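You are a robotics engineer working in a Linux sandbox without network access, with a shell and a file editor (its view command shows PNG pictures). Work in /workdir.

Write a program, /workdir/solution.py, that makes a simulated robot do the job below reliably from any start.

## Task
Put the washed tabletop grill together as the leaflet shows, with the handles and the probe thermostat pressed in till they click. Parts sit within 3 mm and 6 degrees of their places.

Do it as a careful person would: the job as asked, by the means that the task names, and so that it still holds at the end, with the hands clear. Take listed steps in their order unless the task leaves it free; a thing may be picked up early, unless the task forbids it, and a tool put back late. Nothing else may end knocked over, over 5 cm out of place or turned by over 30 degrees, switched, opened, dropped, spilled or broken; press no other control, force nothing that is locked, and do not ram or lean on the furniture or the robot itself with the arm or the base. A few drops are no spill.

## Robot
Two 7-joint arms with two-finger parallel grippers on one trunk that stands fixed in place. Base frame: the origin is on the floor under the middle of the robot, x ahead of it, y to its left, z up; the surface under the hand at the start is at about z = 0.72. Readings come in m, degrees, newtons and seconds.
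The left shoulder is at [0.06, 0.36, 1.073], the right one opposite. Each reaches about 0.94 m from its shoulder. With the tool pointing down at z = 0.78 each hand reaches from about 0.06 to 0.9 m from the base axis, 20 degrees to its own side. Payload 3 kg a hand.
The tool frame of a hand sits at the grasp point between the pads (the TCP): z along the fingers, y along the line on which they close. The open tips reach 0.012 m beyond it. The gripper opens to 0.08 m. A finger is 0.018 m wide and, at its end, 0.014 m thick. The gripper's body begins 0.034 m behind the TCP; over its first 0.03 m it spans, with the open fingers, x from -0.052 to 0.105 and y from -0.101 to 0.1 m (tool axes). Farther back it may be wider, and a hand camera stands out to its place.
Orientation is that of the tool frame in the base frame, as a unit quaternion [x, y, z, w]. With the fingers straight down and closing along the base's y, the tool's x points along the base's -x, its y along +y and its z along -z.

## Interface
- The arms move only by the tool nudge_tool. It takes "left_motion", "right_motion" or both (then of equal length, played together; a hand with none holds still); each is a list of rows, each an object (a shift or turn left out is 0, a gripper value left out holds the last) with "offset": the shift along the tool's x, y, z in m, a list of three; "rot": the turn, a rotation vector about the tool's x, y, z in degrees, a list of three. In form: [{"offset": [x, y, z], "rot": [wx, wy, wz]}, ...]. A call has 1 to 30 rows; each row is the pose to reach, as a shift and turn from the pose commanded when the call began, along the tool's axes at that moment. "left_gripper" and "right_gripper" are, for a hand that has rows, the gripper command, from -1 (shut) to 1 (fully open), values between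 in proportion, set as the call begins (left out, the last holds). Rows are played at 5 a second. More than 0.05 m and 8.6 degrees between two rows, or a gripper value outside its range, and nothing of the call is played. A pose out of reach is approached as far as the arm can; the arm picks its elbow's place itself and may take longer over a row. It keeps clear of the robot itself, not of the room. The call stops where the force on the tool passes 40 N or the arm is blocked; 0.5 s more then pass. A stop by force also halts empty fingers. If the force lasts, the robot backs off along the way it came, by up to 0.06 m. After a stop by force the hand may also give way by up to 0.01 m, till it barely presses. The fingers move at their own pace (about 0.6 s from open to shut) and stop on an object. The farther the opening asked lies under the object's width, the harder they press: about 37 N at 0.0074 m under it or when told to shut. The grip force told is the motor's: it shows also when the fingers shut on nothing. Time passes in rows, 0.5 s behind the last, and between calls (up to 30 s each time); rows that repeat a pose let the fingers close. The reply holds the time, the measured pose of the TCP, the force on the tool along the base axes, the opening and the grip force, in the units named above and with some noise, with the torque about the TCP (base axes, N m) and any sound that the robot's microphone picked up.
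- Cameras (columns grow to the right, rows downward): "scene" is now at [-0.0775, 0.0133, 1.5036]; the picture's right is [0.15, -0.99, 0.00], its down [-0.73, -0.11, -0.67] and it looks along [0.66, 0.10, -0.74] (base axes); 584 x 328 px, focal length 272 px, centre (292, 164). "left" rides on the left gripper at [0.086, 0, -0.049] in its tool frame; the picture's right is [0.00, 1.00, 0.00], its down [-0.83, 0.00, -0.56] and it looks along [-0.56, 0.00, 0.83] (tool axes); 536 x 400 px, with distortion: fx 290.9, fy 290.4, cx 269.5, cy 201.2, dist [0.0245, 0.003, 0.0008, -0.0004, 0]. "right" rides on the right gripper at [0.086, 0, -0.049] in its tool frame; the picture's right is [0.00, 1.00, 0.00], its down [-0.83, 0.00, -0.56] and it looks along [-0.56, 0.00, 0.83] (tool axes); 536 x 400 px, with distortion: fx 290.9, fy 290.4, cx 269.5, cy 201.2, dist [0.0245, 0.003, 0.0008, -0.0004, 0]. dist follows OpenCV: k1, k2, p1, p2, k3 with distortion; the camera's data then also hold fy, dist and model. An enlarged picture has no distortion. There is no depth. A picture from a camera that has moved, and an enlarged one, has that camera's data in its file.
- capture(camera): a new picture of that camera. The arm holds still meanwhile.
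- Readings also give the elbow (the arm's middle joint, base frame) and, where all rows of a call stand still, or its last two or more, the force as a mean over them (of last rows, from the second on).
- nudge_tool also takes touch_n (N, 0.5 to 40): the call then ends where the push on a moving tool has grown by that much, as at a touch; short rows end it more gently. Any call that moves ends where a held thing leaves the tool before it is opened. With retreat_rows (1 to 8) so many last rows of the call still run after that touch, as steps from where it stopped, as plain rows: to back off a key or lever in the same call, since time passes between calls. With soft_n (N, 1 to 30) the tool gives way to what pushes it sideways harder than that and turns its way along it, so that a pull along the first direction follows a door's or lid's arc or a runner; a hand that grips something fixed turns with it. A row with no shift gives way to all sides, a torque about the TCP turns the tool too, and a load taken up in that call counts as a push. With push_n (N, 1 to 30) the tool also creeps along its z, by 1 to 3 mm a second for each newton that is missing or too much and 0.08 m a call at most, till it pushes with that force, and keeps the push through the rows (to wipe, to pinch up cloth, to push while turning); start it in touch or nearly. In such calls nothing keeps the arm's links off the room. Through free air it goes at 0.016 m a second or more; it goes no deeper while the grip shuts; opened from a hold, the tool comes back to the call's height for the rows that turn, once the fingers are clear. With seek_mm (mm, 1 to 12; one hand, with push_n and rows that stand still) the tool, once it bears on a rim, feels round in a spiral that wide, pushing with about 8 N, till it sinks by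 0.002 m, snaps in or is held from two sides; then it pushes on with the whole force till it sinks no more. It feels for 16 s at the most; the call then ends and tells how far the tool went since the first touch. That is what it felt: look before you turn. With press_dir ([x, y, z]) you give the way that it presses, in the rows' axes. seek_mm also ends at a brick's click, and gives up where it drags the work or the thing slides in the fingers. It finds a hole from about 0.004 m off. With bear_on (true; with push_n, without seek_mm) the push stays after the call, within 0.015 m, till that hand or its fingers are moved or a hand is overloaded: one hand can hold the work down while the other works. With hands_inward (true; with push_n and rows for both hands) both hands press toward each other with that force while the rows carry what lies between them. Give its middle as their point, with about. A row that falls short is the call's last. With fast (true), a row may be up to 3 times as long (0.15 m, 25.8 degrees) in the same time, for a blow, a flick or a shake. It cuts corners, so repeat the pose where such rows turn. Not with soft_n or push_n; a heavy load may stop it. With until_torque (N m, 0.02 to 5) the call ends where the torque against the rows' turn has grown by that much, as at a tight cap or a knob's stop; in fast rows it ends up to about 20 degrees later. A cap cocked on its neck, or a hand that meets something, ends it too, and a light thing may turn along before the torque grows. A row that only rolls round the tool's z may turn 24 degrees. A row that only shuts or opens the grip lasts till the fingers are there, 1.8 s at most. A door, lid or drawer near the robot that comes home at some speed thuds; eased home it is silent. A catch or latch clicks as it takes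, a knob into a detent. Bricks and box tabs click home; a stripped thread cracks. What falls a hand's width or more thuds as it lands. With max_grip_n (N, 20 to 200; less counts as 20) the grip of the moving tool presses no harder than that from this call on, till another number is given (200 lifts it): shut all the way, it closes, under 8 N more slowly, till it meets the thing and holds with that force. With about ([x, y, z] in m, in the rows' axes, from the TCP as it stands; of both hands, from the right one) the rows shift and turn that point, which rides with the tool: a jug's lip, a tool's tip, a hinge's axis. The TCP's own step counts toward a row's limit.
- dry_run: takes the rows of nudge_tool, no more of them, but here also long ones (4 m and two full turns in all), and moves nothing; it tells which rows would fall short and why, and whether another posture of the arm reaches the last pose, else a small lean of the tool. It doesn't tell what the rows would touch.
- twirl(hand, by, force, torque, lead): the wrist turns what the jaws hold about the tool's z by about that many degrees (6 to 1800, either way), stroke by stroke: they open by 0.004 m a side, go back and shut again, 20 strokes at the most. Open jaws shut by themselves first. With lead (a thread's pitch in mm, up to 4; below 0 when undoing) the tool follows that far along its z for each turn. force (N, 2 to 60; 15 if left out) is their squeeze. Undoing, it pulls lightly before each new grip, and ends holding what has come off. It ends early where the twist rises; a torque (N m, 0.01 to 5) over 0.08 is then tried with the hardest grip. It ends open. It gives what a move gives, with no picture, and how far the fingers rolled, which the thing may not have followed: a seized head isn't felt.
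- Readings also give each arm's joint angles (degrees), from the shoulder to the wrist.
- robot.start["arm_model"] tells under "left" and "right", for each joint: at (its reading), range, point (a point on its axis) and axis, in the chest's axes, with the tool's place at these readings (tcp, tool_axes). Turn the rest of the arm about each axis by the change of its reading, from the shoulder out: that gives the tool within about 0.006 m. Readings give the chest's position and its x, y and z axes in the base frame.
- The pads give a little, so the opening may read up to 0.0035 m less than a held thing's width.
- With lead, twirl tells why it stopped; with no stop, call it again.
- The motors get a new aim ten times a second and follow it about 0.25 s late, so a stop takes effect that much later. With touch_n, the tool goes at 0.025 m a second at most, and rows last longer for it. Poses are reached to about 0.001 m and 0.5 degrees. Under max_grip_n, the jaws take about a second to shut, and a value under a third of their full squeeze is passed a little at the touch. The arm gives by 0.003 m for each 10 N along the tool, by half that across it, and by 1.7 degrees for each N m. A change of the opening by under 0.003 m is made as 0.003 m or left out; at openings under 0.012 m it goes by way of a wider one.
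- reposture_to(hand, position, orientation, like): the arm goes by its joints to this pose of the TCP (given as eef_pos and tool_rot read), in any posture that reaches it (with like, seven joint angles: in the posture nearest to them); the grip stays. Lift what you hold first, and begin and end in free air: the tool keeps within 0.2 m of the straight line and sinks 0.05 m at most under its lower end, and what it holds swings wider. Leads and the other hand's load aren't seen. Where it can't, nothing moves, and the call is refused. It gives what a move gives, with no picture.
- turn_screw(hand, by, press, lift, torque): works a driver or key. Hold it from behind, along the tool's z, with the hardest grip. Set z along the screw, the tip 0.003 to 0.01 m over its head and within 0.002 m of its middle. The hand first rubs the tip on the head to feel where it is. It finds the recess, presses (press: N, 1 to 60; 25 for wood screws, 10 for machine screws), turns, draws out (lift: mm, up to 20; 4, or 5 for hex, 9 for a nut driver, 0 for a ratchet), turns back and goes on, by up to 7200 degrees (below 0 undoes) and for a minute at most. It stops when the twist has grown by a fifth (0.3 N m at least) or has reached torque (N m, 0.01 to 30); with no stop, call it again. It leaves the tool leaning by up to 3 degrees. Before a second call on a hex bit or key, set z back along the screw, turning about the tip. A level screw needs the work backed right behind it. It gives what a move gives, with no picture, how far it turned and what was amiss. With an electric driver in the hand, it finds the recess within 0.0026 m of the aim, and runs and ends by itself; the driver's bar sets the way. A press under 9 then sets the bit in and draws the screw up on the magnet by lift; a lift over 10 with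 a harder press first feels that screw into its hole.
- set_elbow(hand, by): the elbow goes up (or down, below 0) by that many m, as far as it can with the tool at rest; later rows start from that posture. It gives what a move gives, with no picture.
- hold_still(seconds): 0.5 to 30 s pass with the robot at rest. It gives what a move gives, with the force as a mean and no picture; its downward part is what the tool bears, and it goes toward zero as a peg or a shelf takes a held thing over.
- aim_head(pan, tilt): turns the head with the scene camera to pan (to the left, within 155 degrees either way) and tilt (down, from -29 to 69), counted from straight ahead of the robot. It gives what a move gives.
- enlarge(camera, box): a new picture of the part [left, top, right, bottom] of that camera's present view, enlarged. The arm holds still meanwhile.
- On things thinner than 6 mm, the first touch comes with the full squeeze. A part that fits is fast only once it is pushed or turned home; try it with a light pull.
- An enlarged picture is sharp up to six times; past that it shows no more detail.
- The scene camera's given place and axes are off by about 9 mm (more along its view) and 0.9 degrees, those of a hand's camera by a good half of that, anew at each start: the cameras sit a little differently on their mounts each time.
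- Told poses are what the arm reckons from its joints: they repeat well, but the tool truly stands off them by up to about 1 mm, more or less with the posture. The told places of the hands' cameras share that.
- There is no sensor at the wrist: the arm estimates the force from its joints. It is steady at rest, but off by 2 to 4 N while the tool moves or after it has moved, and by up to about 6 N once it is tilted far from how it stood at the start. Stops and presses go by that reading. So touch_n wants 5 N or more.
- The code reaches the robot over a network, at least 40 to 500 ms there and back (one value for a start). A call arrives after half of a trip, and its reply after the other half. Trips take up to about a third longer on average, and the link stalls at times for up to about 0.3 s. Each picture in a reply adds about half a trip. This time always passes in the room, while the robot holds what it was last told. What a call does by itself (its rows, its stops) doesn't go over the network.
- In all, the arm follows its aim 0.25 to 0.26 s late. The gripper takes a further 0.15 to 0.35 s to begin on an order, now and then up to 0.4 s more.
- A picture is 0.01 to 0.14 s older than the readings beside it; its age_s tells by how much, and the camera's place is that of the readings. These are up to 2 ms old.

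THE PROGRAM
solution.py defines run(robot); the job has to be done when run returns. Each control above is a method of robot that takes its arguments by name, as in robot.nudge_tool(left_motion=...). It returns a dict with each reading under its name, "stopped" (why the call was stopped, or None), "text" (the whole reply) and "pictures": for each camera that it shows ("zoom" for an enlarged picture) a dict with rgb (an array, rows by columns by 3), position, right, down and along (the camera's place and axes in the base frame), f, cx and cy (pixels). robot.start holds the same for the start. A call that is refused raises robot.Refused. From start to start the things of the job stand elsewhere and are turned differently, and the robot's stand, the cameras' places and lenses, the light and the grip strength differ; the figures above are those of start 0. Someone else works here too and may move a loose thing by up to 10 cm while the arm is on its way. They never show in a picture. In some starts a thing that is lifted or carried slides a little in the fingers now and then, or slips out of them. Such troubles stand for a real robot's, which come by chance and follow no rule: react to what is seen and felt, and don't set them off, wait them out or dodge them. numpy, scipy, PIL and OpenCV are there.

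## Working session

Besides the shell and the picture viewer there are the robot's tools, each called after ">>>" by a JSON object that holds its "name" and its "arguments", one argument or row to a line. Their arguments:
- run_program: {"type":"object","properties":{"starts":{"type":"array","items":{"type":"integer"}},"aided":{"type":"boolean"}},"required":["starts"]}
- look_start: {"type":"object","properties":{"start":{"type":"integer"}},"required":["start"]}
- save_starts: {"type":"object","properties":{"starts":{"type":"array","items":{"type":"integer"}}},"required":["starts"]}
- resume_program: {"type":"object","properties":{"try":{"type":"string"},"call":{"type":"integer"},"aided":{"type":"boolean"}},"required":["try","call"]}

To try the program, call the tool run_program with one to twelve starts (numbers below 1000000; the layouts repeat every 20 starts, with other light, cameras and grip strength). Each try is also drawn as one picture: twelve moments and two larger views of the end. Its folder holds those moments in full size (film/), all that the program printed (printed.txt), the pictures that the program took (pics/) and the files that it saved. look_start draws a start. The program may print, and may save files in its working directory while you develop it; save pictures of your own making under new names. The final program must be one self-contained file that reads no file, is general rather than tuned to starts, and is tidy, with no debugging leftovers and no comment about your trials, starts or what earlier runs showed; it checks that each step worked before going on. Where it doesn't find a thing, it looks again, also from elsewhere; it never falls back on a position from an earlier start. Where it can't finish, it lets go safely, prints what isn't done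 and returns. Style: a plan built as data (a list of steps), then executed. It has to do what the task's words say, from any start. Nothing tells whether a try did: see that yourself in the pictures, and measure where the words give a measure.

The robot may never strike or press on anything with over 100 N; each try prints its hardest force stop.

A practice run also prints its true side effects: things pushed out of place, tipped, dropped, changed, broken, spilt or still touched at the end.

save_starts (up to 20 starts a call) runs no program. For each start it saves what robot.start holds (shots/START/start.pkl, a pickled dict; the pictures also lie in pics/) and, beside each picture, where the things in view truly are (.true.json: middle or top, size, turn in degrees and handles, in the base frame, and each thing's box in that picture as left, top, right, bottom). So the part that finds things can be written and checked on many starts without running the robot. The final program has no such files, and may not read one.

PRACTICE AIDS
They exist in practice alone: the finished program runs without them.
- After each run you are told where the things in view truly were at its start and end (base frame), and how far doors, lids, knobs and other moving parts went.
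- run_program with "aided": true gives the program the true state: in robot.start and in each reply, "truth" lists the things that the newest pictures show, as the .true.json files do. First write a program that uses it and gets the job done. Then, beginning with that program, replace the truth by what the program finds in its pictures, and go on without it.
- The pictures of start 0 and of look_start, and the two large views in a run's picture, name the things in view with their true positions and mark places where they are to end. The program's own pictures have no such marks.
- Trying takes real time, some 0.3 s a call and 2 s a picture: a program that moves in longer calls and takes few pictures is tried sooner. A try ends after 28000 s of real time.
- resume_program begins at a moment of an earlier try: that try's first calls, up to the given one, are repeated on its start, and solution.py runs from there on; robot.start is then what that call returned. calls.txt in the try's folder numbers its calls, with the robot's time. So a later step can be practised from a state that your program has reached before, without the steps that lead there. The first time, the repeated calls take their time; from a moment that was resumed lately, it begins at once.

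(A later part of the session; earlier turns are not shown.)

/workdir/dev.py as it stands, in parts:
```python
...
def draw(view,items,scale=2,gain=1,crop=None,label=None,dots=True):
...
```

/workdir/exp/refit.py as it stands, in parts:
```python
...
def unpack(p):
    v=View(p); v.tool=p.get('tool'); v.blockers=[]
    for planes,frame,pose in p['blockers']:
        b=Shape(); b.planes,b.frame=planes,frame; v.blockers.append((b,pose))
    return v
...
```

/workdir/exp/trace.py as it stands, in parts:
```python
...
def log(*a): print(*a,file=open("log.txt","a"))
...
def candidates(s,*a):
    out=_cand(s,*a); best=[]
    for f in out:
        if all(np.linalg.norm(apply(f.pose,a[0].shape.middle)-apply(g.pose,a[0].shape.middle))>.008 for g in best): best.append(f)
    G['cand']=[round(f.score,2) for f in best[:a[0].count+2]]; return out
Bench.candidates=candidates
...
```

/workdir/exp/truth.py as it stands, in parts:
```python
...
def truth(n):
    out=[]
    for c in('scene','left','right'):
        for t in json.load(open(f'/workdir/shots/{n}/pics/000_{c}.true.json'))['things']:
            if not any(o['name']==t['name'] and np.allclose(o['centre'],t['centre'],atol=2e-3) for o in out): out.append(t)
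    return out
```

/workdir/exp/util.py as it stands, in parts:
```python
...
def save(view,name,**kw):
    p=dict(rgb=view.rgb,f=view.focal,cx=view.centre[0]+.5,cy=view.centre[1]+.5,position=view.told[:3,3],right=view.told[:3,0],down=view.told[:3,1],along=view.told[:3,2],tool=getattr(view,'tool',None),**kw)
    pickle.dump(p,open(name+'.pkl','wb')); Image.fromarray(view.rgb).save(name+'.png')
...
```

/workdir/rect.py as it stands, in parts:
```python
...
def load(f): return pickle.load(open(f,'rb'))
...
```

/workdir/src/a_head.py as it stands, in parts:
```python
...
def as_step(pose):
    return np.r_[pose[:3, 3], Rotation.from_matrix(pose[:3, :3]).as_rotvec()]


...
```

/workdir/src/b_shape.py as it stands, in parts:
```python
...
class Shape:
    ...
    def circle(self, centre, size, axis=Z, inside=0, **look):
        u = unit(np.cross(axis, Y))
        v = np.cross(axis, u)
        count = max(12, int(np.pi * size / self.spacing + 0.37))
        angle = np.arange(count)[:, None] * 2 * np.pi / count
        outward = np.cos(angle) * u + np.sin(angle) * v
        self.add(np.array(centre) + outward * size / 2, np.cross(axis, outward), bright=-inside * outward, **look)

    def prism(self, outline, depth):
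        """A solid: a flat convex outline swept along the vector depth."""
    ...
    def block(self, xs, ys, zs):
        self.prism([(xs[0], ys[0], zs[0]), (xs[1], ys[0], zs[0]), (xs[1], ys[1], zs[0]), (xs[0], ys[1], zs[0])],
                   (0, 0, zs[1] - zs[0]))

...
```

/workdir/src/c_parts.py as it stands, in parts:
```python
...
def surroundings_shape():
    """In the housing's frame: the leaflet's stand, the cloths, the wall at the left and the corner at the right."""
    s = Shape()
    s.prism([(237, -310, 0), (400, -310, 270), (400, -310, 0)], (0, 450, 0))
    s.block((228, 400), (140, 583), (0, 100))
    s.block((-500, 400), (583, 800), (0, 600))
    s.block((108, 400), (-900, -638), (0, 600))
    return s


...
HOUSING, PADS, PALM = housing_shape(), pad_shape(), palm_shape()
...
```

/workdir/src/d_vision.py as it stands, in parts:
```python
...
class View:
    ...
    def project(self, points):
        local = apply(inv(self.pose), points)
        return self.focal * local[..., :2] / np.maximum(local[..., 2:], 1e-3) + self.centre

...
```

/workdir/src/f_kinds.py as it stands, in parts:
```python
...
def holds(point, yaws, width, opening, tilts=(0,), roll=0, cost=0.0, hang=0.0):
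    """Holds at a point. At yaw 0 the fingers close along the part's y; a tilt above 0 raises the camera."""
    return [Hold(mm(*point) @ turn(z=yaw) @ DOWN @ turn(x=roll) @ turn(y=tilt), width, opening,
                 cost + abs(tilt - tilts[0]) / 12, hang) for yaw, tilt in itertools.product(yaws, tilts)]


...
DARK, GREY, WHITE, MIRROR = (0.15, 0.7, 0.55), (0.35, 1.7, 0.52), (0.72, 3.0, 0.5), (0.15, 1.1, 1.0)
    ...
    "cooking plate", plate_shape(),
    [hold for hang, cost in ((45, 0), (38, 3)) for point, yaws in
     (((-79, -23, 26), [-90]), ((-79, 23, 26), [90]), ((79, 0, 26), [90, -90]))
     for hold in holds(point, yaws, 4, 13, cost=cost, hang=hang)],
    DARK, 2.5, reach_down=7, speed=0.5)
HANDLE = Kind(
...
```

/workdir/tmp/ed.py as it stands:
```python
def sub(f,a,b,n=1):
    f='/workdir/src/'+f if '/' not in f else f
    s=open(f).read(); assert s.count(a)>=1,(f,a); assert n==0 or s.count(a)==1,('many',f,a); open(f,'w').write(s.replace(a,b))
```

View /workdir/tmp/a.png

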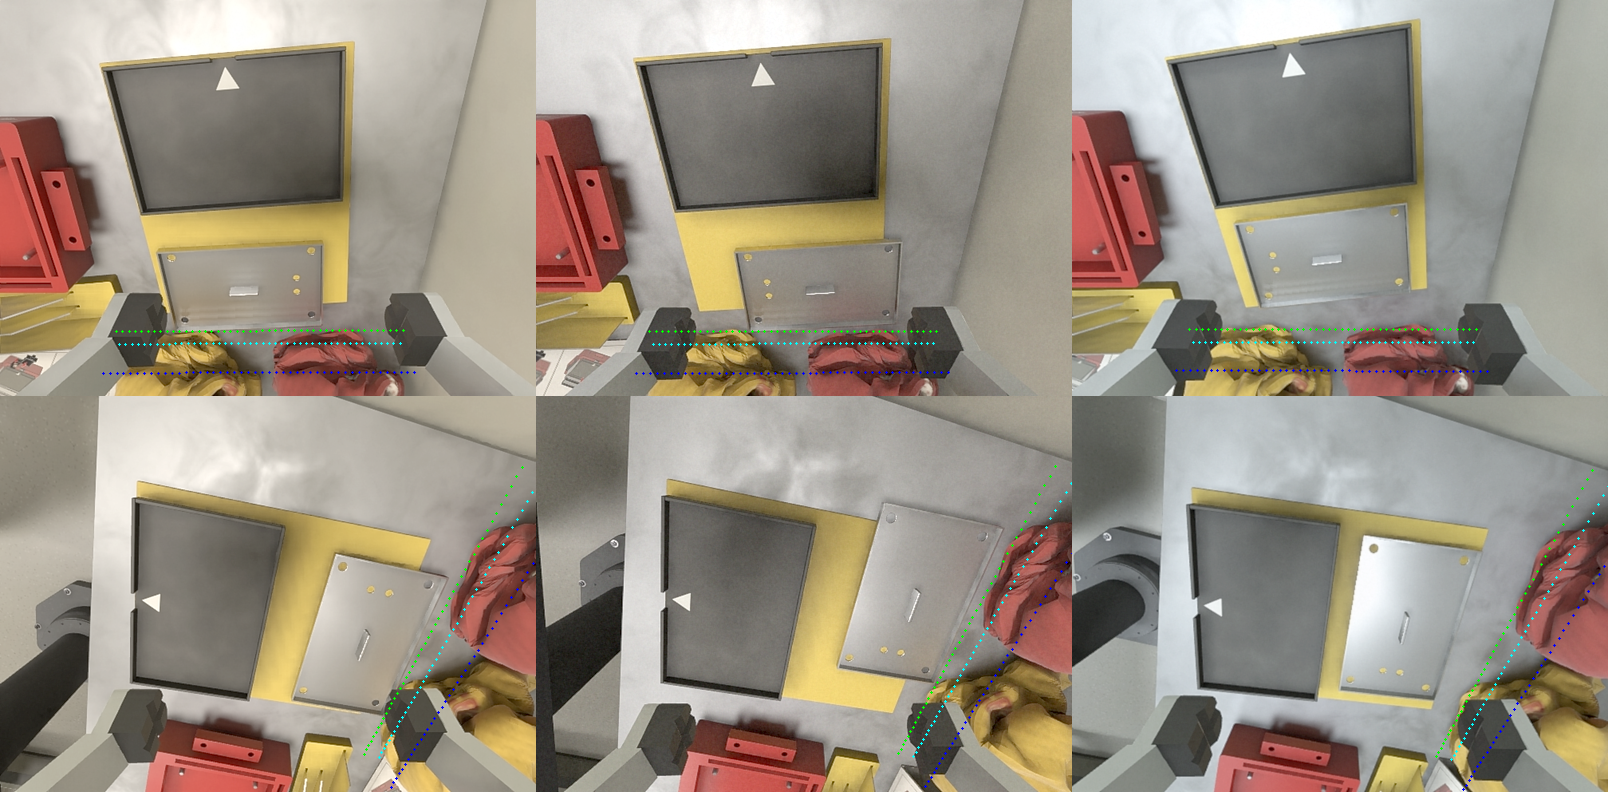

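```bash
cd /workdir && python3 - <<'E'
exec(open('tmp/ed.py').read())
sub('c_parts.py','    s.block((228, 400), (140, 583), (0, 100))\n','    s.prism([(226, 140, 0), (285, 140, 100), (400, 140, 100), (400, 140, 0)], (0, 443, 0))\n')
sub('f_kinds.py','''    [hold for hang, cost in ((45, 0), (38, 3)) for point, yaws in
     (((-79, -23, 26), [-90]), ((-79, 23, 26), [90]), ((79, 0, 26), [90, -90]))
     for hold in holds(point, yaws, 4, 13, cost=cost, hang=hang)],
    DARK, 2.5, reach_down=7,''','''    [hold for point in ((-79, -23, 26), (-79, 23, 26), (79, 0, 26)) for hang, cost in ((45, 0), (38, 3))
     for hold in holds(point, [-90, 90], 4, 13, cost=cost, hang=hang)],
    DARK, 2.5, slack=(0, 5, -5), reach_down=7,''')
E
grep -v "^   #" runs/012_start2/log.txt | cut -c1-210 | sed -n '/STEP 5/,$p' | head -90
```

```text
STEP 5 insulator call 172 t 386 real 742
  RECOGNISE insulator v [9, 10] [] missing 1 scores [np.float64(0.72), np.float64(0.51), np.float64(0.47), np.float64(0.43), np.float64(0.43), np.float64(0.4)] 15s
  RECOGNISE insulator v [11, 12] [] missing 1 scores [np.float64(0.85), np.float64(0.66), np.float64(0.49), np.float64(0.47), np.float64(0.46), np.float64(0.42)] 6s
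  FIT f065_examine_insulator 0.85/180 0.96/69 0.78/111 moved [ 1.2  0.4  0.3 -0.2 -1.2  0. ] in housing [ -70.8 -163.9    8.2   67.    70.3  -67.5]
  RECOGNISE insulator v [9, 10] [array([ -70.8, -163.9,    8.2,   67. ,   70.3,  -67.5])] missing 0 scores [np.float64(0.72), np.float64(0.51), np.float64(0.47), np.float64(0.43), np.float64(0.43), np.float64(0
  FIT f066_examine_insulator 0.81/179 0.97/68 0.71/111 moved [-0.2 -0.3 -0.   0.5 -0.8 -0. ] in housing [ -70.9 -163.8    9.    67.3   69.4  -68.5]
  RECOGNISE insulator v [13, 14] [array([ -70.9, -163.8,    9. ,   67.3,   69.4,  -68.5])] missing 0 scores [np.float64(0.72), np.float64(0.61), np.float64(0.58), np.float64(0.57), np.float64(0.55), np.float64(
  FIT f067_examine_insulator 0.83/180 0.96/69 0.76/111 moved [ 0.7 -0.1  0.1  0.3  0.2 -0. ] in housing [ -70.8 -164.     8.1   67.2   69.9  -67.9]
  RECOGNISE insulator v [15, 16] [array([ -70.8, -164. ,    8.1,   67.2,   69.9,  -67.9])] missing 0 scores [np.float64(0.71), np.float64(0.62), np.float64(0.57), np.float64(0.56), np.float64(0.56), np.float64(
  FIT f068_examine_insulator 0.56/89 0.43/24 0.41/41 moved [ 8.4  3.4  3.2  1.2 -0.1 -0. ] in housing [-88.4   6.5  61.   67.4  70.  -67.9]
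  FIT f069_examine_insulator 0.83/181 0.94/69 0.76/112 moved [ 0.  -0.5  0.   0.3 -0.6  0. ] in housing [ -71.  -163.8    8.5   67.2   70.   -67.9]
  RECOGNISE insulator v [17, 18] [array([ -71. , -163.8,    8.5,   67.2,   70. ,  -67.9])] missing 0 scores [np.float64(0.69), np.float64(0.62), np.float64(0.54), np.float64(0.54), np.float64(0.53), np.float64(
  FIT f070_examine_insulator 0.84/181 0.96/69 0.77/112 moved [ 0.6 -0.4  0.2  0.  -0.3  0. ] in housing [ -70.9 -164.     7.9   67.1   70.   -67.8]
  FIT f071_examine_insulator 0.43/138 0.27/71 0.60/67 moved [ 7.7 -1.3  0.7  1.2 -1.7  0. ] in housing [ -77.2 -109.2   60.8   -1.6   86.4    1.8]
  RECOGNISE insulator v [19, 20] [] missing 1 scores [np.float64(0.59), np.float64(0.58), np.float64(0.57), np.float64(0.54), np.float64(0.5), np.float64(0.5)] 29s
  RECOGNISE insulator v [21, 22] [] missing 1 scores [np.float64(0.51), np.float64(0.46), np.float64(0.46), np.float64(0.46), np.float64(0.45), np.float64(0.41)] 8s
  RECOGNISE insulator v [23, 24] [] missing 1 scores [np.float64(0.56), np.float64(0.52), np.float64(0.48), np.float64(0.46), np.float64(0.43), np.float64(0.41)] 9s
  FIT f072_examine_insulator 0.83/180 0.94/69 0.76/111 moved [ 0.5  0.1  0.2  0.  -1.   0. ] in housing [ -71.  -164.     8.3   67.    70.2  -67.6]
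  FIT f073_examine_insulator 0.42/204 0.41/112 0.44/91 moved [ 0.4 -0.8  1.2  2.2  2.6 -0. ] in housing [ -61.1 -186.4    7.5   -0.9   92.7    0.7]
  RECOGNISE insulator v [21, 22] [] missing 1 scores [np.float64(0.51), np.float64(0.46), np.float64(0.46), np.float64(0.46), np.float64(0.45), np.float64(0.41)] 31s
  FIT f074_examine_insulator 0.52/136 0.42/91 0.70/47 moved [ 5.5  3.3 -2.6  2.6 -2.6  0. ] in housing [-170.4 -331.5    7.3   -0.3   87.     0.5]
  FIT f075_examine_insulator 0.34/180 0.34/68 0.34/112 moved [-0.9  7.3  1.1  2.  -0.2  0. ] in housing [-215.8 -531.2   15.1   69.2   69.1  -69.4]
  RECOGNISE insulator v [23, 24] [] missing 1 scores [np.float64(0.56), np.float64(0.52), np.float64(0.48), np.float64(0.46), np.float64(0.43), np.float64(0.41)] 30s
  RECOGNISE insulator v [25, 26] [array([-89.8, -19.3,  71.2, -71.1,  71. ,  68.3])] missing 0 scores [np.float64(0.75), np.float64(0.58), np.float64(0.57), np.float64(0.56), np.float64(0.55), np.float64(0.55)]
 TAKE insulator left hold 5 slack 0 at [-89.8 -19.3  71.2 -71.1  71.   68.3] to [-89.  70.  62.   0.   0.   0.]
  FIT f076_take_insulator 0.56/89  moved [ 0.1  1.4 -2.7 -0.2  0.1  0. ] in housing [-88.6   9.3  70.   67.2  67.8 -70.2]
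  FIT f077_take_insulator 0.56/94  moved [ 0.   0.9 -3.5 -3.  -0.1  0.1] in housing [-89.   10.2  70.   65.1  69.  -68.2]
 TROUBLE Lost('the insulator slipped out of the fingers') call 268
  FIT f078_examine_insulator 0.84/179 0.97/68 0.76/111 moved [ 3.2  1.2  2.1  0.4 -1.1  0. ] in housing [ -70.9 -163.7    8.4   67.3   70.1  -67.8]
  FIT f079_examine_insulator 0.43/198 0.26/112 0.65/86 moved [-3.1 -4.3 -0.4 -1.5  2.   0. ] in housing [ -61.8 -178.9   19.6    1.    92.7   -0.9]
  RECOGNISE insulator v [27, 28] [] missing 1 scores [np.float64(0.68), np.float64(0.59), np.float64(0.59), np.float64(0.59), np.float64(0.55), np.float64(0.54)] 40s
  RECOGNISE insulator v [29, 30] [] missing 1 scores [np.float64(0.66), np.float64(0.51), np.float64(0.45), np.float64(0.44), np.float64(0.44), np.float64(0.43)] 4s
  RECOGNISE insulator v [31, 32] [] missing 1 scores [np.float64(0.93), np.float64(0.5), np.float64(0.5), np.float64(0.47), np.float64(0.46), np.float64(0.46)] 5s
  FIT f080_examine_insulator 0.83/181 0.93/69 0.77/112 moved [ 6.2 -1.1  0.9  0.1 -1.2  0. ] in housing [ -71.1 -163.6    8.7   67.1   70.2  -67.6]
  FIT f081_examine_insulator 0.29/121 0.27/112 0.09/9 moved [ 4.1 -0.6 -1.8  1.9  0.1 -0. ] in housing [ -97.5 -152.2    8.8    3.6   87.9   -3.6]
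  RECOGNISE insulator v [29, 30] [] missing 1 scores [np.float64(0.66), np.float64(0.51), np.float64(0.45), np.float64(0.44), np.float64(0.44), np.float64(0.43)] 21s
  FIT f082_examine_insulator 0.32/180 0.33/68 0.32/112 moved [-2.1  7.   5.   1.9  0.3  0. ] in housing [-216.  -535.3   15.8   69.4   69.7  -69. ]
  FIT f083_examine_insulator 0.34/184 0.32/90 0.36/97 moved [ 1.3  3.6 -1.2  2.8 -3.  -0. ] in housing [ -84.5 -246.     3.1    3.4   -3.     3.8]
  RECOGNISE insulator v [31, 32] [] missing 1 scores [np.float64(0.93), np.float64(0.5), np.float64(0.5), np.float64(0.47), np.float64(0.46), np.float64(0.46)] 29s
  RECOGNISE insulator v [33, 34] [array([-90.4,  12.3,  68. ,  68.8,  69.7, -68.8])] missing 0 scores [np.float64(0.77), np.float64(0.6), np.float64(0.58), np.float64(0.56), np.float64(0.56), np.float64(0.53)] 
 TAKE insulator left hold 5 slack 0 at [-90.4  12.3  68.   68.8  69.7 -68.8] to [-89.  70.  62.   0.   0.   0.]
  FIT f084_take_insulator 0.70/79  moved [ 0.5  1.2  1.7  0.6 -0.   0. ] in housing [-89.1  10.6  67.5  69.3  69.3 -69.3]
  FIT f085_take_insulator 0.75/79  moved [ 0.6  1.4 -0.4  1.3  0.2  0. ] in housing [-89.   12.7  67.5  70.   69.2 -69.7]
 TROUBLE Lost('the insulator did not come between the fingers as it should') call 322
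  FIT f086_examine_insulator 0.50/149 0.57/67 0.43/81 moved [ 5.3  1.8  0.5  1.6 -0.   0. ] in housing [-68.3 117.1  63.3  69.7  69.8 -69. ]
  FIT f087_examine_insulator 0.20/182 0.26/70 0.15/112 moved [ 0.4 -4.6  0.6  0.2  0.4 -0. ] in housing [151.5 110.2  10.2 -67.2  70.6  67.2]
  RECOGNISE insulator v [35, 36] [] missing 1 scores [np.float64(0.67), np.float64(0.6), np.float64(0.59), np.float64(0.58), np.float64(0.57), np.float64(0.56)] 41s
  RECOGNISE insulator v [37, 38] [] missing 1 scores [np.float64(0.7), np.float64(0.51), np.float64(0.49), np.float64(0.49), np.float64(0.49), np.float64(0.45)] 5s
  RECOGNISE insulator v [39, 40] [] missing 1 scores [np.float64(0.7), np.float64(0.57), np.float64(0.55), np.float64(0.49), np.float64(0.48), np.float64(0.46)] 6s
  FIT f088_examine_insulator 0.85/179 0.97/68 0.77/111 moved [ 0.7  0.2  0.1  0.2 -0.8  0. ] in housing [ -70.9 -163.8    8.5   67.2   70.   -67.8]
  FIT f089_examine_insulator 0.47/131 0.23/31 0.55/100 moved [-2.2 -1.8 -0.9  0.7 -0.2  0. ] in housing [ -94.7 -225.    10.3   -2.1   89.6    2.1]
  RECOGNISE insulator v [37, 38] [] missing 1 scores [np.float64(0.7), np.float64(0.51), np.float64(0.49), np.float64(0.49), np.float64(0.49), np.float64(0.45)] 28s
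  FIT f090_examine_insulator 0.46/136 0.42/90 0.57/47 moved [ 4.9  1.8 -2.7  0.7 -3.7  0. ] in housing [-170.6 -332.3    7.9   -1.4   86.3    1.6]
  FIT f091_examine_insulator 0.50/40 0.28/20 0.39/20 moved [ 1.2  0.8 -0.4  2.1 -0.7 -0. ] in housing [-121.1 -463.4   11.     4.4   89.1   -4.5]
  RECOGNISE insulator v [39, 40] [] missing 1 scores [np.float64(0.7), np.float64(0.57), np.float64(0.55), np.float64(0.49), np.float64(0.48), np.float64(0.46)] 21s
  FIT f092_examine_insulator 0.55/103 0.45/54 0.62/50 moved [ 4.5  0.7 -3.5 -0.3 -3.6 -0. ] in housing [-89.5  15.7  62.6  65.8  67.1 -70.1]
  FIT f093_examine_insulator 0.82/180 0.94/69 0.73/111 moved [ 1.1  1.9  0.5  5.5 -2.2  0. ] in housing [ -71.  -163.7    8.6   67.4   70.4  -67.7]
  RECOGNISE insulator v [41, 42] [] missing 1 scores [np.float64(0.72), np.float64(0.63), np.float64(0.62), np.float64(0.58), np.float64(0.56), np.float64(0.52)] 38s
  FIT f094_examine_insulator 0.21/223 0.21/111 0.19/112 moved [-2.1 -5.6  2.7 -3.7  0.1 -0. ] in housing [ 36.4 -76.   63.2  -5.   -0.    3.8]
  FIT f095_examine_insulator 0.56/169 0.70/83 0.42/88 moved [ 2.5 -1.1 -0.5  0.1  2.9  0. ] in housing [-90.6 -19.2  69.  -70.1  72.5  66.4]
  RECOGNISE insulator v [43, 44] [] missing 1 scores [np.float64(0.61), np.float64(0.58), np.float64(0.56), np.float64(0.56), np.float64(0.55), np.float64(0.54)] 30s
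  FIT f096_examine_insulator 0.29/223 0.30/111 0.29/112 moved [ 0.   4.2  2.1  6.7 -1.5 -0. ] in housing [57.8 72.4 61.5  4.  -1.4 -3.7]
  FIT f097_examine_insulator 0.66/179 0.97/68 0.49/111 moved [-1.3  0.6 -0.4 -2.3  3.5  0. ] in housing [ -70.7 -190.3   10.4  -71.9   70.8   68.7]
  RECOGNISE insulator v [45, 46] [] missing 1 scores [np.float64(0.73), np.float64(0.6), np.float64(0.57), np.float64(0.53), np.float64(0.53), np.float64(0.53)] 33s
  FIT f098_examine_insulator 0.66/98  moved [ 5.  -4.5  2.4 -0.7  0.8  0. ] in housing [225.4   9.1  46.6  69.3  72.  -66.6]
  RECOGNISE insulator v [47, 48] [array([225.4,   9.1,  46.6,  69.3,  72. , -66.6])] missing 0 scores [np.float64(0.6), np.float64(0.6), np.float64(0.58), np.float64(0.56), np.float64(0.53), np.float64(0.48)] 2
 TAKE insulator left hold 6 slack 0 at [225.4   9.1  46.6  69.3  72.  -66.6] to [-165.  -160.1    9.     0.    90.    -0. ]
  FIT f099_take_insulator 0.49/30  moved [-2.2  0.7 -2.4  0.1  0.   0. ] in housing [224.5 -19.3  44.3 -86.7 -13.1 -10.2]
  FIT f100_take_insulator 0.23/42  moved [-3.9 -0.5  8.6 -0.4  2.1 -0.1] in housing [222.2  -8.4  45.4 -87.  -11.5 -11.9]
 TROUBLE Lost('the insulator is not where it was') call 411
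  FIT f101_examine_insulator 0.28/213 0.31/99 0.24/114 moved [-0.6  0.  -4.3 -1.2  0.3  0. ] in housing [  97.3 -176.5    5.7    0.8   91.4   -0.7]
  RECOGNISE insulator v [49, 50] [] missing 1 scores [np.float64(0.61), np.float64(0.55), np.float64(0.54), np.float64(0.52), np.float64(0.5), np.float64(0.5)] 13s
  RECOGNISE insulator v [51, 52] [] missing 1 scores [np.float64(0.52), np.float64(0.51), np.float64(0.48), np.float64(0.46), np.float64(0.45), np.float64(0.41)] 5s
  RECOGNISE insulator v [53, 54] [] missing 1 scores [np.float64(0.68), np.float64(0.49), np.float64(0.49), np.float64(0.49), np.float64(0.48), np.float64(0.45)] 5s
  FIT f102_examine_insulator 0.83/180 0.94/69 0.75/111 moved [ 0.4 -0.1 -0.2 -0.4 -1.1  0. ] in housing [ -70.9 -163.7    8.5   67.1   70.2  -67.6]
  FIT f103_examine_insulator 0.44/204 0.43/112 0.45/92 moved [ 2.1  0.3  0.5 -1.   3.  -0. ] in housing [ -61.3 -186.     6.4    0.    92.1   -0.1]
  RECOGNISE insulator v [51, 52] [] missing 1 scores [np.float64(0.52), np.float64(0.51), np.float64(0.48), np.float64(0.46), np.float64(0.45), np.float64(0.41)] 32s
  FIT f104_examine_insulator 0.53/134 0.52/88 0.53/47 moved [ 3.4 -1.4 -2.   1.5 -2.9 -0. ] in housing [-170.4 -338.5    6.5   -1.1   87.     1.2]
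  FIT f105_examine_insulator 0.34/185 0.35/72 0.34/112 moved [-1.2  7.1  6.2  1.8  0.7 -0. ] in housing [-215.8 -536.1   15.1   69.5   69.7  -69. ]
  RECOGNISE insulator v [53, 54] [] missing 1 scores [np.float64(0.68), np.float64(0.49), np.float64(0.49), np.float64(0.49), np.float64(0.48), np.float64(0.45)] 34s
  RECOGNISE insulator v [55, 56] [array([56.7, 68.7, 59.2, -2.5,  1.6, -3.7])] missing 0 scores [np.float64(0.74), np.float64(0.59), np.float64(0.59), np.float64(0.51), np.float64(0.51), np.float64(0.51)] 13s
 TAKE insulator left hold 0 slack 0 at [56.7 68.7 59.2 -2.5  1.6 -3.7] to [-55.  -95.   39.7   0.    0.    0. ]
  FIT f106_take_insulator 0.21/112  moved [ 1.8  0.   0.5 -0.3  0.2 -0. ] in housing [58.6 68.6 59.7 -2.9  1.8 -3.7]
  FIT f107_take_insulator 0.23/111  moved [-8.8  7.4 -0.1 -0.3 -0.   0.1] in housing [48.5 76.6 59.  -2.8  1.6 -3.6]
 TROUBLE Lost('the insulator is not where it was') call 458
  RECOGNISE insulator v [57, 58] [array([  47.7, -148. ,   44.9,   -1.6,   88.4,    1.7])] missing 0 scores [np.float64(0.85), np.float64(0.61), np.float64(0.59), np.float64(0.59), np.float64(0.59), np.float64(
  FIT f108_examine_insulator 0.49/98  moved [ 2.7  0.5  7.8  1.3 -0.8 -0. ] in housing [ 204.6 -190.4   66.3   69.2   70.6  -68. ]
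  FIT f109_examine_insulator 0.43/120 0.36/69 0.51/51 moved [-2.  -2.9 -1.7  2.9  0.9 -0. ] in housing [ -58.5 -140.7   52.2   68.2   69.   -69.1]
  RECOGNISE insulator v [59, 60] [] missing 1 scores [np.float64(0.72), np.float64(0.67), np.float64(0.67), np.float64(0.63), np.float64(0.61), np.float64(0.6)] 36s
  RECOGNISE insulator v [61, 62] [] missing 1 scores [np.float64(0.69), np.float64(0.51), np.float64(0.5), np.float64(0.47), np.float64(0.44), np.float64(0.43)] 5s
```

```bash
cd /workdir && cat > tmp/p8.py <<'E'
from exp.refit import *
from exp.truth import truth
ims=[]
for n,ks in((2,(5,6)),(4,(5,6)),(8,(5,6))):
    run='012_start%d'%n; H=pickle.load(open(f'runs/{run}/state00.pkl','rb'))['table']
    t=[t for t in truth(n) if t['name']=='insulator' and t['centre'][2]<.7305][0]; print(t)
    for k in ks:
        v=unpack(pickle.load(open(f'runs/{run}/v%02d.pkl'%k,'rb'))); im=(255*(v.rgb/255)**.8).astype('u1').copy()
        q=v.project(np.array(t['centre'])); cv2.circle(im,tuple(int(t) for t in q),22,(255,0,0),1)
        ims.append(im)
Image.fromarray(np.vstack([np.hstack(ims[0::2]),np.hstack(ims[1::2])])).save('tmp/a.png')
E
./py tmp/p8.py; python3 - <<'E'
from PIL import Image
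a=Image.open('/workdir/tmp/a.png'); b=Image.open('/workdir/runs/012_start2/f065_examine_insulator.jpg'); o=Image.new('RGB',(1608,a.height+b.height)); o.paste(a,(0,0)); o.paste(b,(0,a.height)); o.save('/workdir/tmp/a.png')
E
```

```text
{'name': 'insulator', 'centre': [0.594, 0.088, 0.728], 'size': [0.018, 0.018, 0.026], 'yaw': 3.0, 'tilt': 90, 'foot_top_z': [0.717, 0.74], 'box': [285, 174, 293, 179]}
{'name': 'insulator', 'centre': [0.643, -0.066, 0.728], 'size': [0.018, 0.018, 0.026], 'yaw': -10.0, 'tilt': 90, 'foot_top_z': [0.717, 0.74]}
{'name': 'insulator', 'centre': [0.504, 0.089, 0.728], 'size': [0.018, 0.018, 0.026], 'yaw': 178.0, 'tilt': 90, 'foot_top_z': [0.717, 0.74]}
```

View /workdir/tmp/a.png

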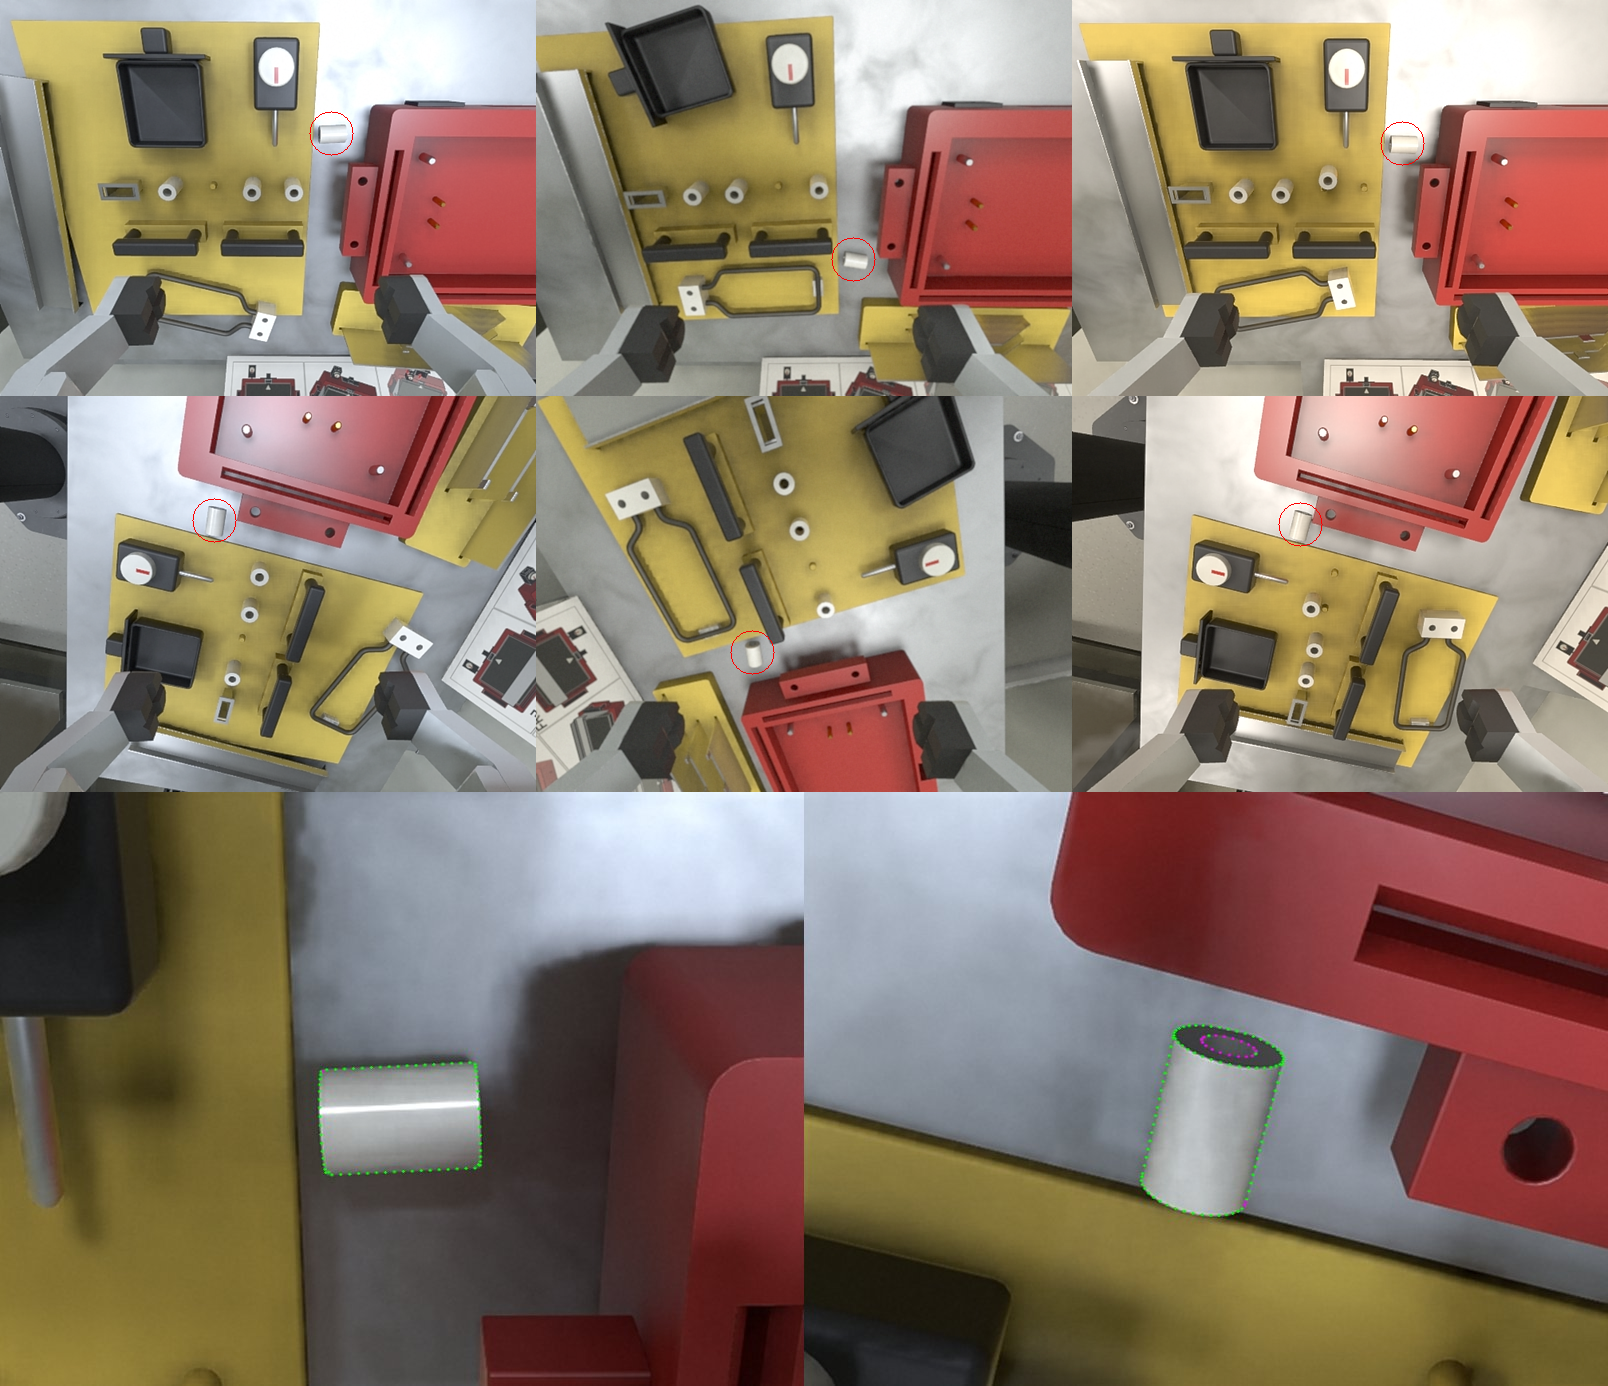

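```bash
cd /workdir && sed -i 's/round(f.score,2) for f in best/round(float(f.score),2) for f in best/' exp/trace.py && cat > tmp/p9.py <<'E'
import re,glob
for n in(2,4,5,7,8,9,11,13,15,16,17,19):
    s='%2d'%n
    for l in open(f'runs/012_start{n}/log.txt'):
        if l.startswith('STEP'): break
        m=re.match(r'  RECOGNISE (.*) v \[(\d+).*missing (\d) scores (.*)\] ',l)
        if m: s+=' %s%s%s:%s'%(m[1].split()[-1][:3],m[2],'!' if m[3]!='0' else '',','.join('%.0f'%(100*float(x)) for x in re.findall(r'\(([\d.-]+)\)',m[4])[:(5 if 'ins' in m[1] else 3 if m[1] in('carrying handle','sloped splash guard') else 2)]))
    print(s)
E
python3 tmp/p9.py
```

```text
 2 pla1:90,47 ref1:81,42 gua3:91,65 gua3:94,88,74 cup5:77,43 the5:93,61 ele5:87,65 war5!:67,45 han5:91,91,56 chu5:84,43 ins5!:95,94,93,69,67 war7!:71,47 ins7!:79,66,44,44,43 war5:67,50 ins5!:69,67,57,48,48 ins7!:79,66,48,44,44
 4 pla1:92,37 ref1:81,47 gua3:87,67 gua3:94,88,71 cup5!:74,37 the5:92,59 ele5:89,62 war5!:70,58 han5:87,85,56 chu5:87,37 ins5:95,92,85,74,62 cup7!:61,42 war7!:73,58 cup5:74,37 war5:71,58
 5 pla1:89,40 ref1:80,40 gua3:77,61 gua3:90,88,67 cup5:78,40 the5:93,60 ele5:80,65 war5!:38,36 han5:88,86,60 chu5:87,36 ins5:94,92,87,85,48 war7!:71,54 war5!:39,38 war7:71,54
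 7 pla1:93,36 ref1:79,41 gua3:88,61 gua3:91,86,73 cup5!:71,36 the5:90,58 ele5:79,69 war5!:64,51 han5:84,83,53 chu5!:71,42 ins5!:91,86,78,73,48 cup7!:60,38 war7!:67,52 chu7!:46,45 ins7:86,49,46,44,44 cup5:71,36 war5:64,51 chu5:71,48
 8 pla1:92,37 ref1:83,44 gua3:92,69 gua3:91,89,68 cup5:80,44 the5:93,61 ele5:80,63 war5:83,70 han5:89,89,42 chu5:91,43 ins5!:97,95,94,68,61 ins7!:61,54,52,40,39 ins5!:68,61,59,54,51 ins7!:61,54,52,40,39
 9 pla1:92,41 ref1:78,72 gua3:90,68 gua3:87,85,68 cup5:89,46 the5:95,62 ele5:90,67 war5:76,61 han5:87,86,53 chu5:89,35 ins5:95,91,85,84,48
11 pla1:97,39 ref1:83,45 gua3:84,67 gua3:80,78,65 cup5!:73,43 the5:92,57 ele5:84,51 war5!:71,59 han5:83,82,53 chu5:87,60 ins5:92,88,85,84,48 cup7!:66,43 war7!:67,52 cup5:73,43 war5:72,58
13 pla1:95,39 ref1:81,46 gua3:90,65 gua3:89,85,71 cup5:90,48 the5:93,61 ele5:94,70 war5!:48,44 han5:93,92,60 chu5!:83,72 ins5:96,95,86,85,50 war7:77,54 chu7:92,58
15 pla1:91,39 ref1:77,42 gua3!:54,53 gua3:84,83,65 cup5:74,40 the5:92,63 ele5:82,66 war5!:45,45 han5:90,88,62 chu5:81,43 ins5!:94,91,87,48,41 war7!:70,57 ins7:87,65,48,45,40 gua3!:54,53 war5!:45,45 war7:70,57
16 pla1:84,33 ref1:77,41 gua3:78,62 gua3:86,82,79 cup5!:58,34 the5:91,59 ele5:80,42 war5!:36,33 han5:83,82,55 chu5:80,39 ins5:91,90,84,79,59 cup7!:50,39 war7!:65,48 cup5:58,34 war5!:35,34 war7:65,48
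17 pla1:87,38 ref1:79,44 gua3:88,71 gua3:94,88,71 cup5:81,45 the5:95,62 ele5:88,70 war5!:60,37 han5:91,89,60 chu5:84,52 ins5:97,95,91,75,66 war7:75,61
19 pla1:89,36 ref1:79,44 gua3:81,66 gua3:85,83,73 cup5!:53,44 the5!:59,39 ele5!:72,66 war5:80,63 han5!:65,61,52 chu5!:46,45 ins5!:86,71,66,66,64 cup7!:60,40 the7!:63,49 ele7:74,54 han7!:63,61,55 chu7!:72,50 ins7!:70,69,65,63,61 cup5!:53,44 the5!:59,39 han5!:65,61,52 chu5!:46,42 ins5!:71,66,66,64,63 cup7!:60,40 the7!:63,49 han7!:63,61,55 chu7!:72,57 ins7!:70,69,65,63,61
```

```bash
cd /workdir && grep -v "^   #" runs/012_start19/log.txt | cut -c1-170 | head -24; cat > tmp/p8.py <<'E'
from exp.refit import *
ims=[]
run='012_start19'; st=pickle.load(open(f'runs/{run}/state00.pkl','rb')); H=st['table']; print(H[:3,3],[(as_step(c[1])*[1e3,1e3,1e3,57,57,57],c[2]) for c in st['cams']])
items=[(HOUSING,H)]+[(shp(n),p) for n,p,_,_ in st['parts']]
for k in(5,6,7,8):
    v=unpack(pickle.load(open(f'runs/{run}/v%02d.pkl'%k,'rb'))); ims.append(np.array(draw(v,items,1.5,1.3)))
Image.fromarray(np.vstack([np.hstack(ims[0:2]),np.hstack(ims[2:])])).save('tmp/a.png')
E
./py tmp/p8.py
```

```text
  FIT f001_get_bearings_housing 0.94/1564  moved [-5.9 -0.6  5.4 -0.9  0.4 -0.9] in housing [-10.9 -17.5   8.1  -1.3   0.6   0.9]
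  RECOGNISE cooking plate v [1, 2] [array([-88.8, 336.8,   4.8,  -0.2,   0.4,   7.3])] missing 0 scores [np.float64(0.89), np.float64(0.36), np.float64(0.35)] 7s
  RECOGNISE heat reflector v [1, 2] [array([ 88.7, 359.7,   4.3,  -0.4,   0. ,   7.2])] missing 0 scores [np.float64(0.79), np.float64(0.44), np.float64(0.43)] 6s
  RECOGNISE long splash guard v [3, 4] [array([199.3,  12.3,   2.6,   2.8,  -3.2, -88.9])] missing 0 scores [np.float64(0.81), np.float64(0.66), np.float64(0.51)] 9s
  RECOGNISE sloped splash guard v [3, 4] [array([148.7,  11.9,   3.4,   3.1,  -2.7, -88.6]), array([172.7,  12.4,   3. ,   2.1,  -2. , -88.8])] missing 0 scores [np.float
  RECOGNISE grease cup v [5, 6] [] missing 1 scores [np.float64(0.53), np.float64(0.44), np.float64(0.37)] 15s
  RECOGNISE probe thermostat v [5, 6] [] missing 1 scores [np.float64(0.59), np.float64(0.39), np.float64(0.38)] 16s
  RECOGNISE heating element v [5, 6] [] missing 1 scores [np.float64(0.72), np.float64(0.66), np.float64(0.65)] 27s
  RECOGNISE bun warmer v [5, 6] [array([  73.8, -476.7,   12.7,   -0.1,    1.2,  -79.5])] missing 0 scores [np.float64(0.8), np.float64(0.63), np.float64(0.44)] 9s
  RECOGNISE carrying handle v [5, 6] [] missing 2 scores [np.float64(0.65), np.float64(0.61), np.float64(0.52), np.float64(0.5)] 8s
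  RECOGNISE grease chute v [5, 6] [] missing 1 scores [np.float64(0.46), np.float64(0.45), np.float64(0.41)] 13s
  RECOGNISE insulator v [5, 6] [array([ -57.6, -435.7,    5.2,    0.5,   -0.3,    3.7])] missing 3 scores [np.float64(0.86), np.float64(0.71), np.float64(0.66), np.float6
  RECOGNISE grease cup v [7, 8] [] missing 1 scores [np.float64(0.6), np.float64(0.4), np.float64(0.39)] 17s
  RECOGNISE probe thermostat v [7, 8] [] missing 1 scores [np.float64(0.63), np.float64(0.49), np.float64(0.44)] 16s
  RECOGNISE heating element v [7, 8] [array([ 143.4, -361.3,    5.6,    0.3,   -3.8,    4.3])] missing 0 scores [np.float64(0.74), np.float64(0.54), np.float64(0.4)] 26s
  RECOGNISE carrying handle v [7, 8] [] missing 2 scores [np.float64(0.63), np.float64(0.61), np.float64(0.55), np.float64(0.55)] 9s
  RECOGNISE grease chute v [7, 8] [] missing 1 scores [np.float64(0.72), np.float64(0.5), np.float64(0.48)] 10s
  RECOGNISE insulator v [7, 8] [] missing 3 scores [np.float64(0.7), np.float64(0.69), np.float64(0.65), np.float64(0.63), np.float64(0.61), np.float64(0.58)] 17s
  FIT f002_examine_cup 0.48/645 0.33/315 0.64/330 moved [-4.5  3.9  1.6 -1.7  2.4  0.5] in housing [ -93.2 -339.6   14.5   -1.1    0.8  102.8]
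  RECOGNISE grease cup v [5, 6] [] missing 1 scores [np.float64(0.53), np.float64(0.44), np.float64(0.37)] 33s
  FIT f003_examine_thermostat 0.54/390 0.92/185 0.17/206 moved [-0.1 -0.8 -1.8 -1.  -0.4 -0.3] in housing [ -80.2 -250.1    4.    -0.3   -0.1    4.7]
  RECOGNISE probe thermostat v [5, 6] [] missing 1 scores [np.float64(0.59), np.float64(0.39), np.float64(0.38)] 18s
  FIT f004_examine_handle 0.49/248 0.26/131 0.74/117 moved [ 0.5  7.5 -2.   0.7 -0.8  1.2] in housing [  61.6 -363.3    1.3   -0.4    1.5   94.6]
  FIT f005_examine_handle 0.67/246 0.97/130 0.34/116 moved [ 0.7  4.2  4.4 -0.9 -1.9  1.4] in housing [  55.6 -250.7    6.8   -0.1    0.3   94.6]
[0.67 0.07 0.72] [(array([ 0.37, -0.09,  4.5 ,  0.46, -0.37, -0.56]), np.float64(0.9970335925674442)), (array([ 0.34, -1.15, 17.54, -0.38, -0.36, -0.14]), np.float64(1.0008754588822133)), (array([-11.48,   8.36,  14.33,   0.67,  -0.25,   1.48]), 1.0)]
```

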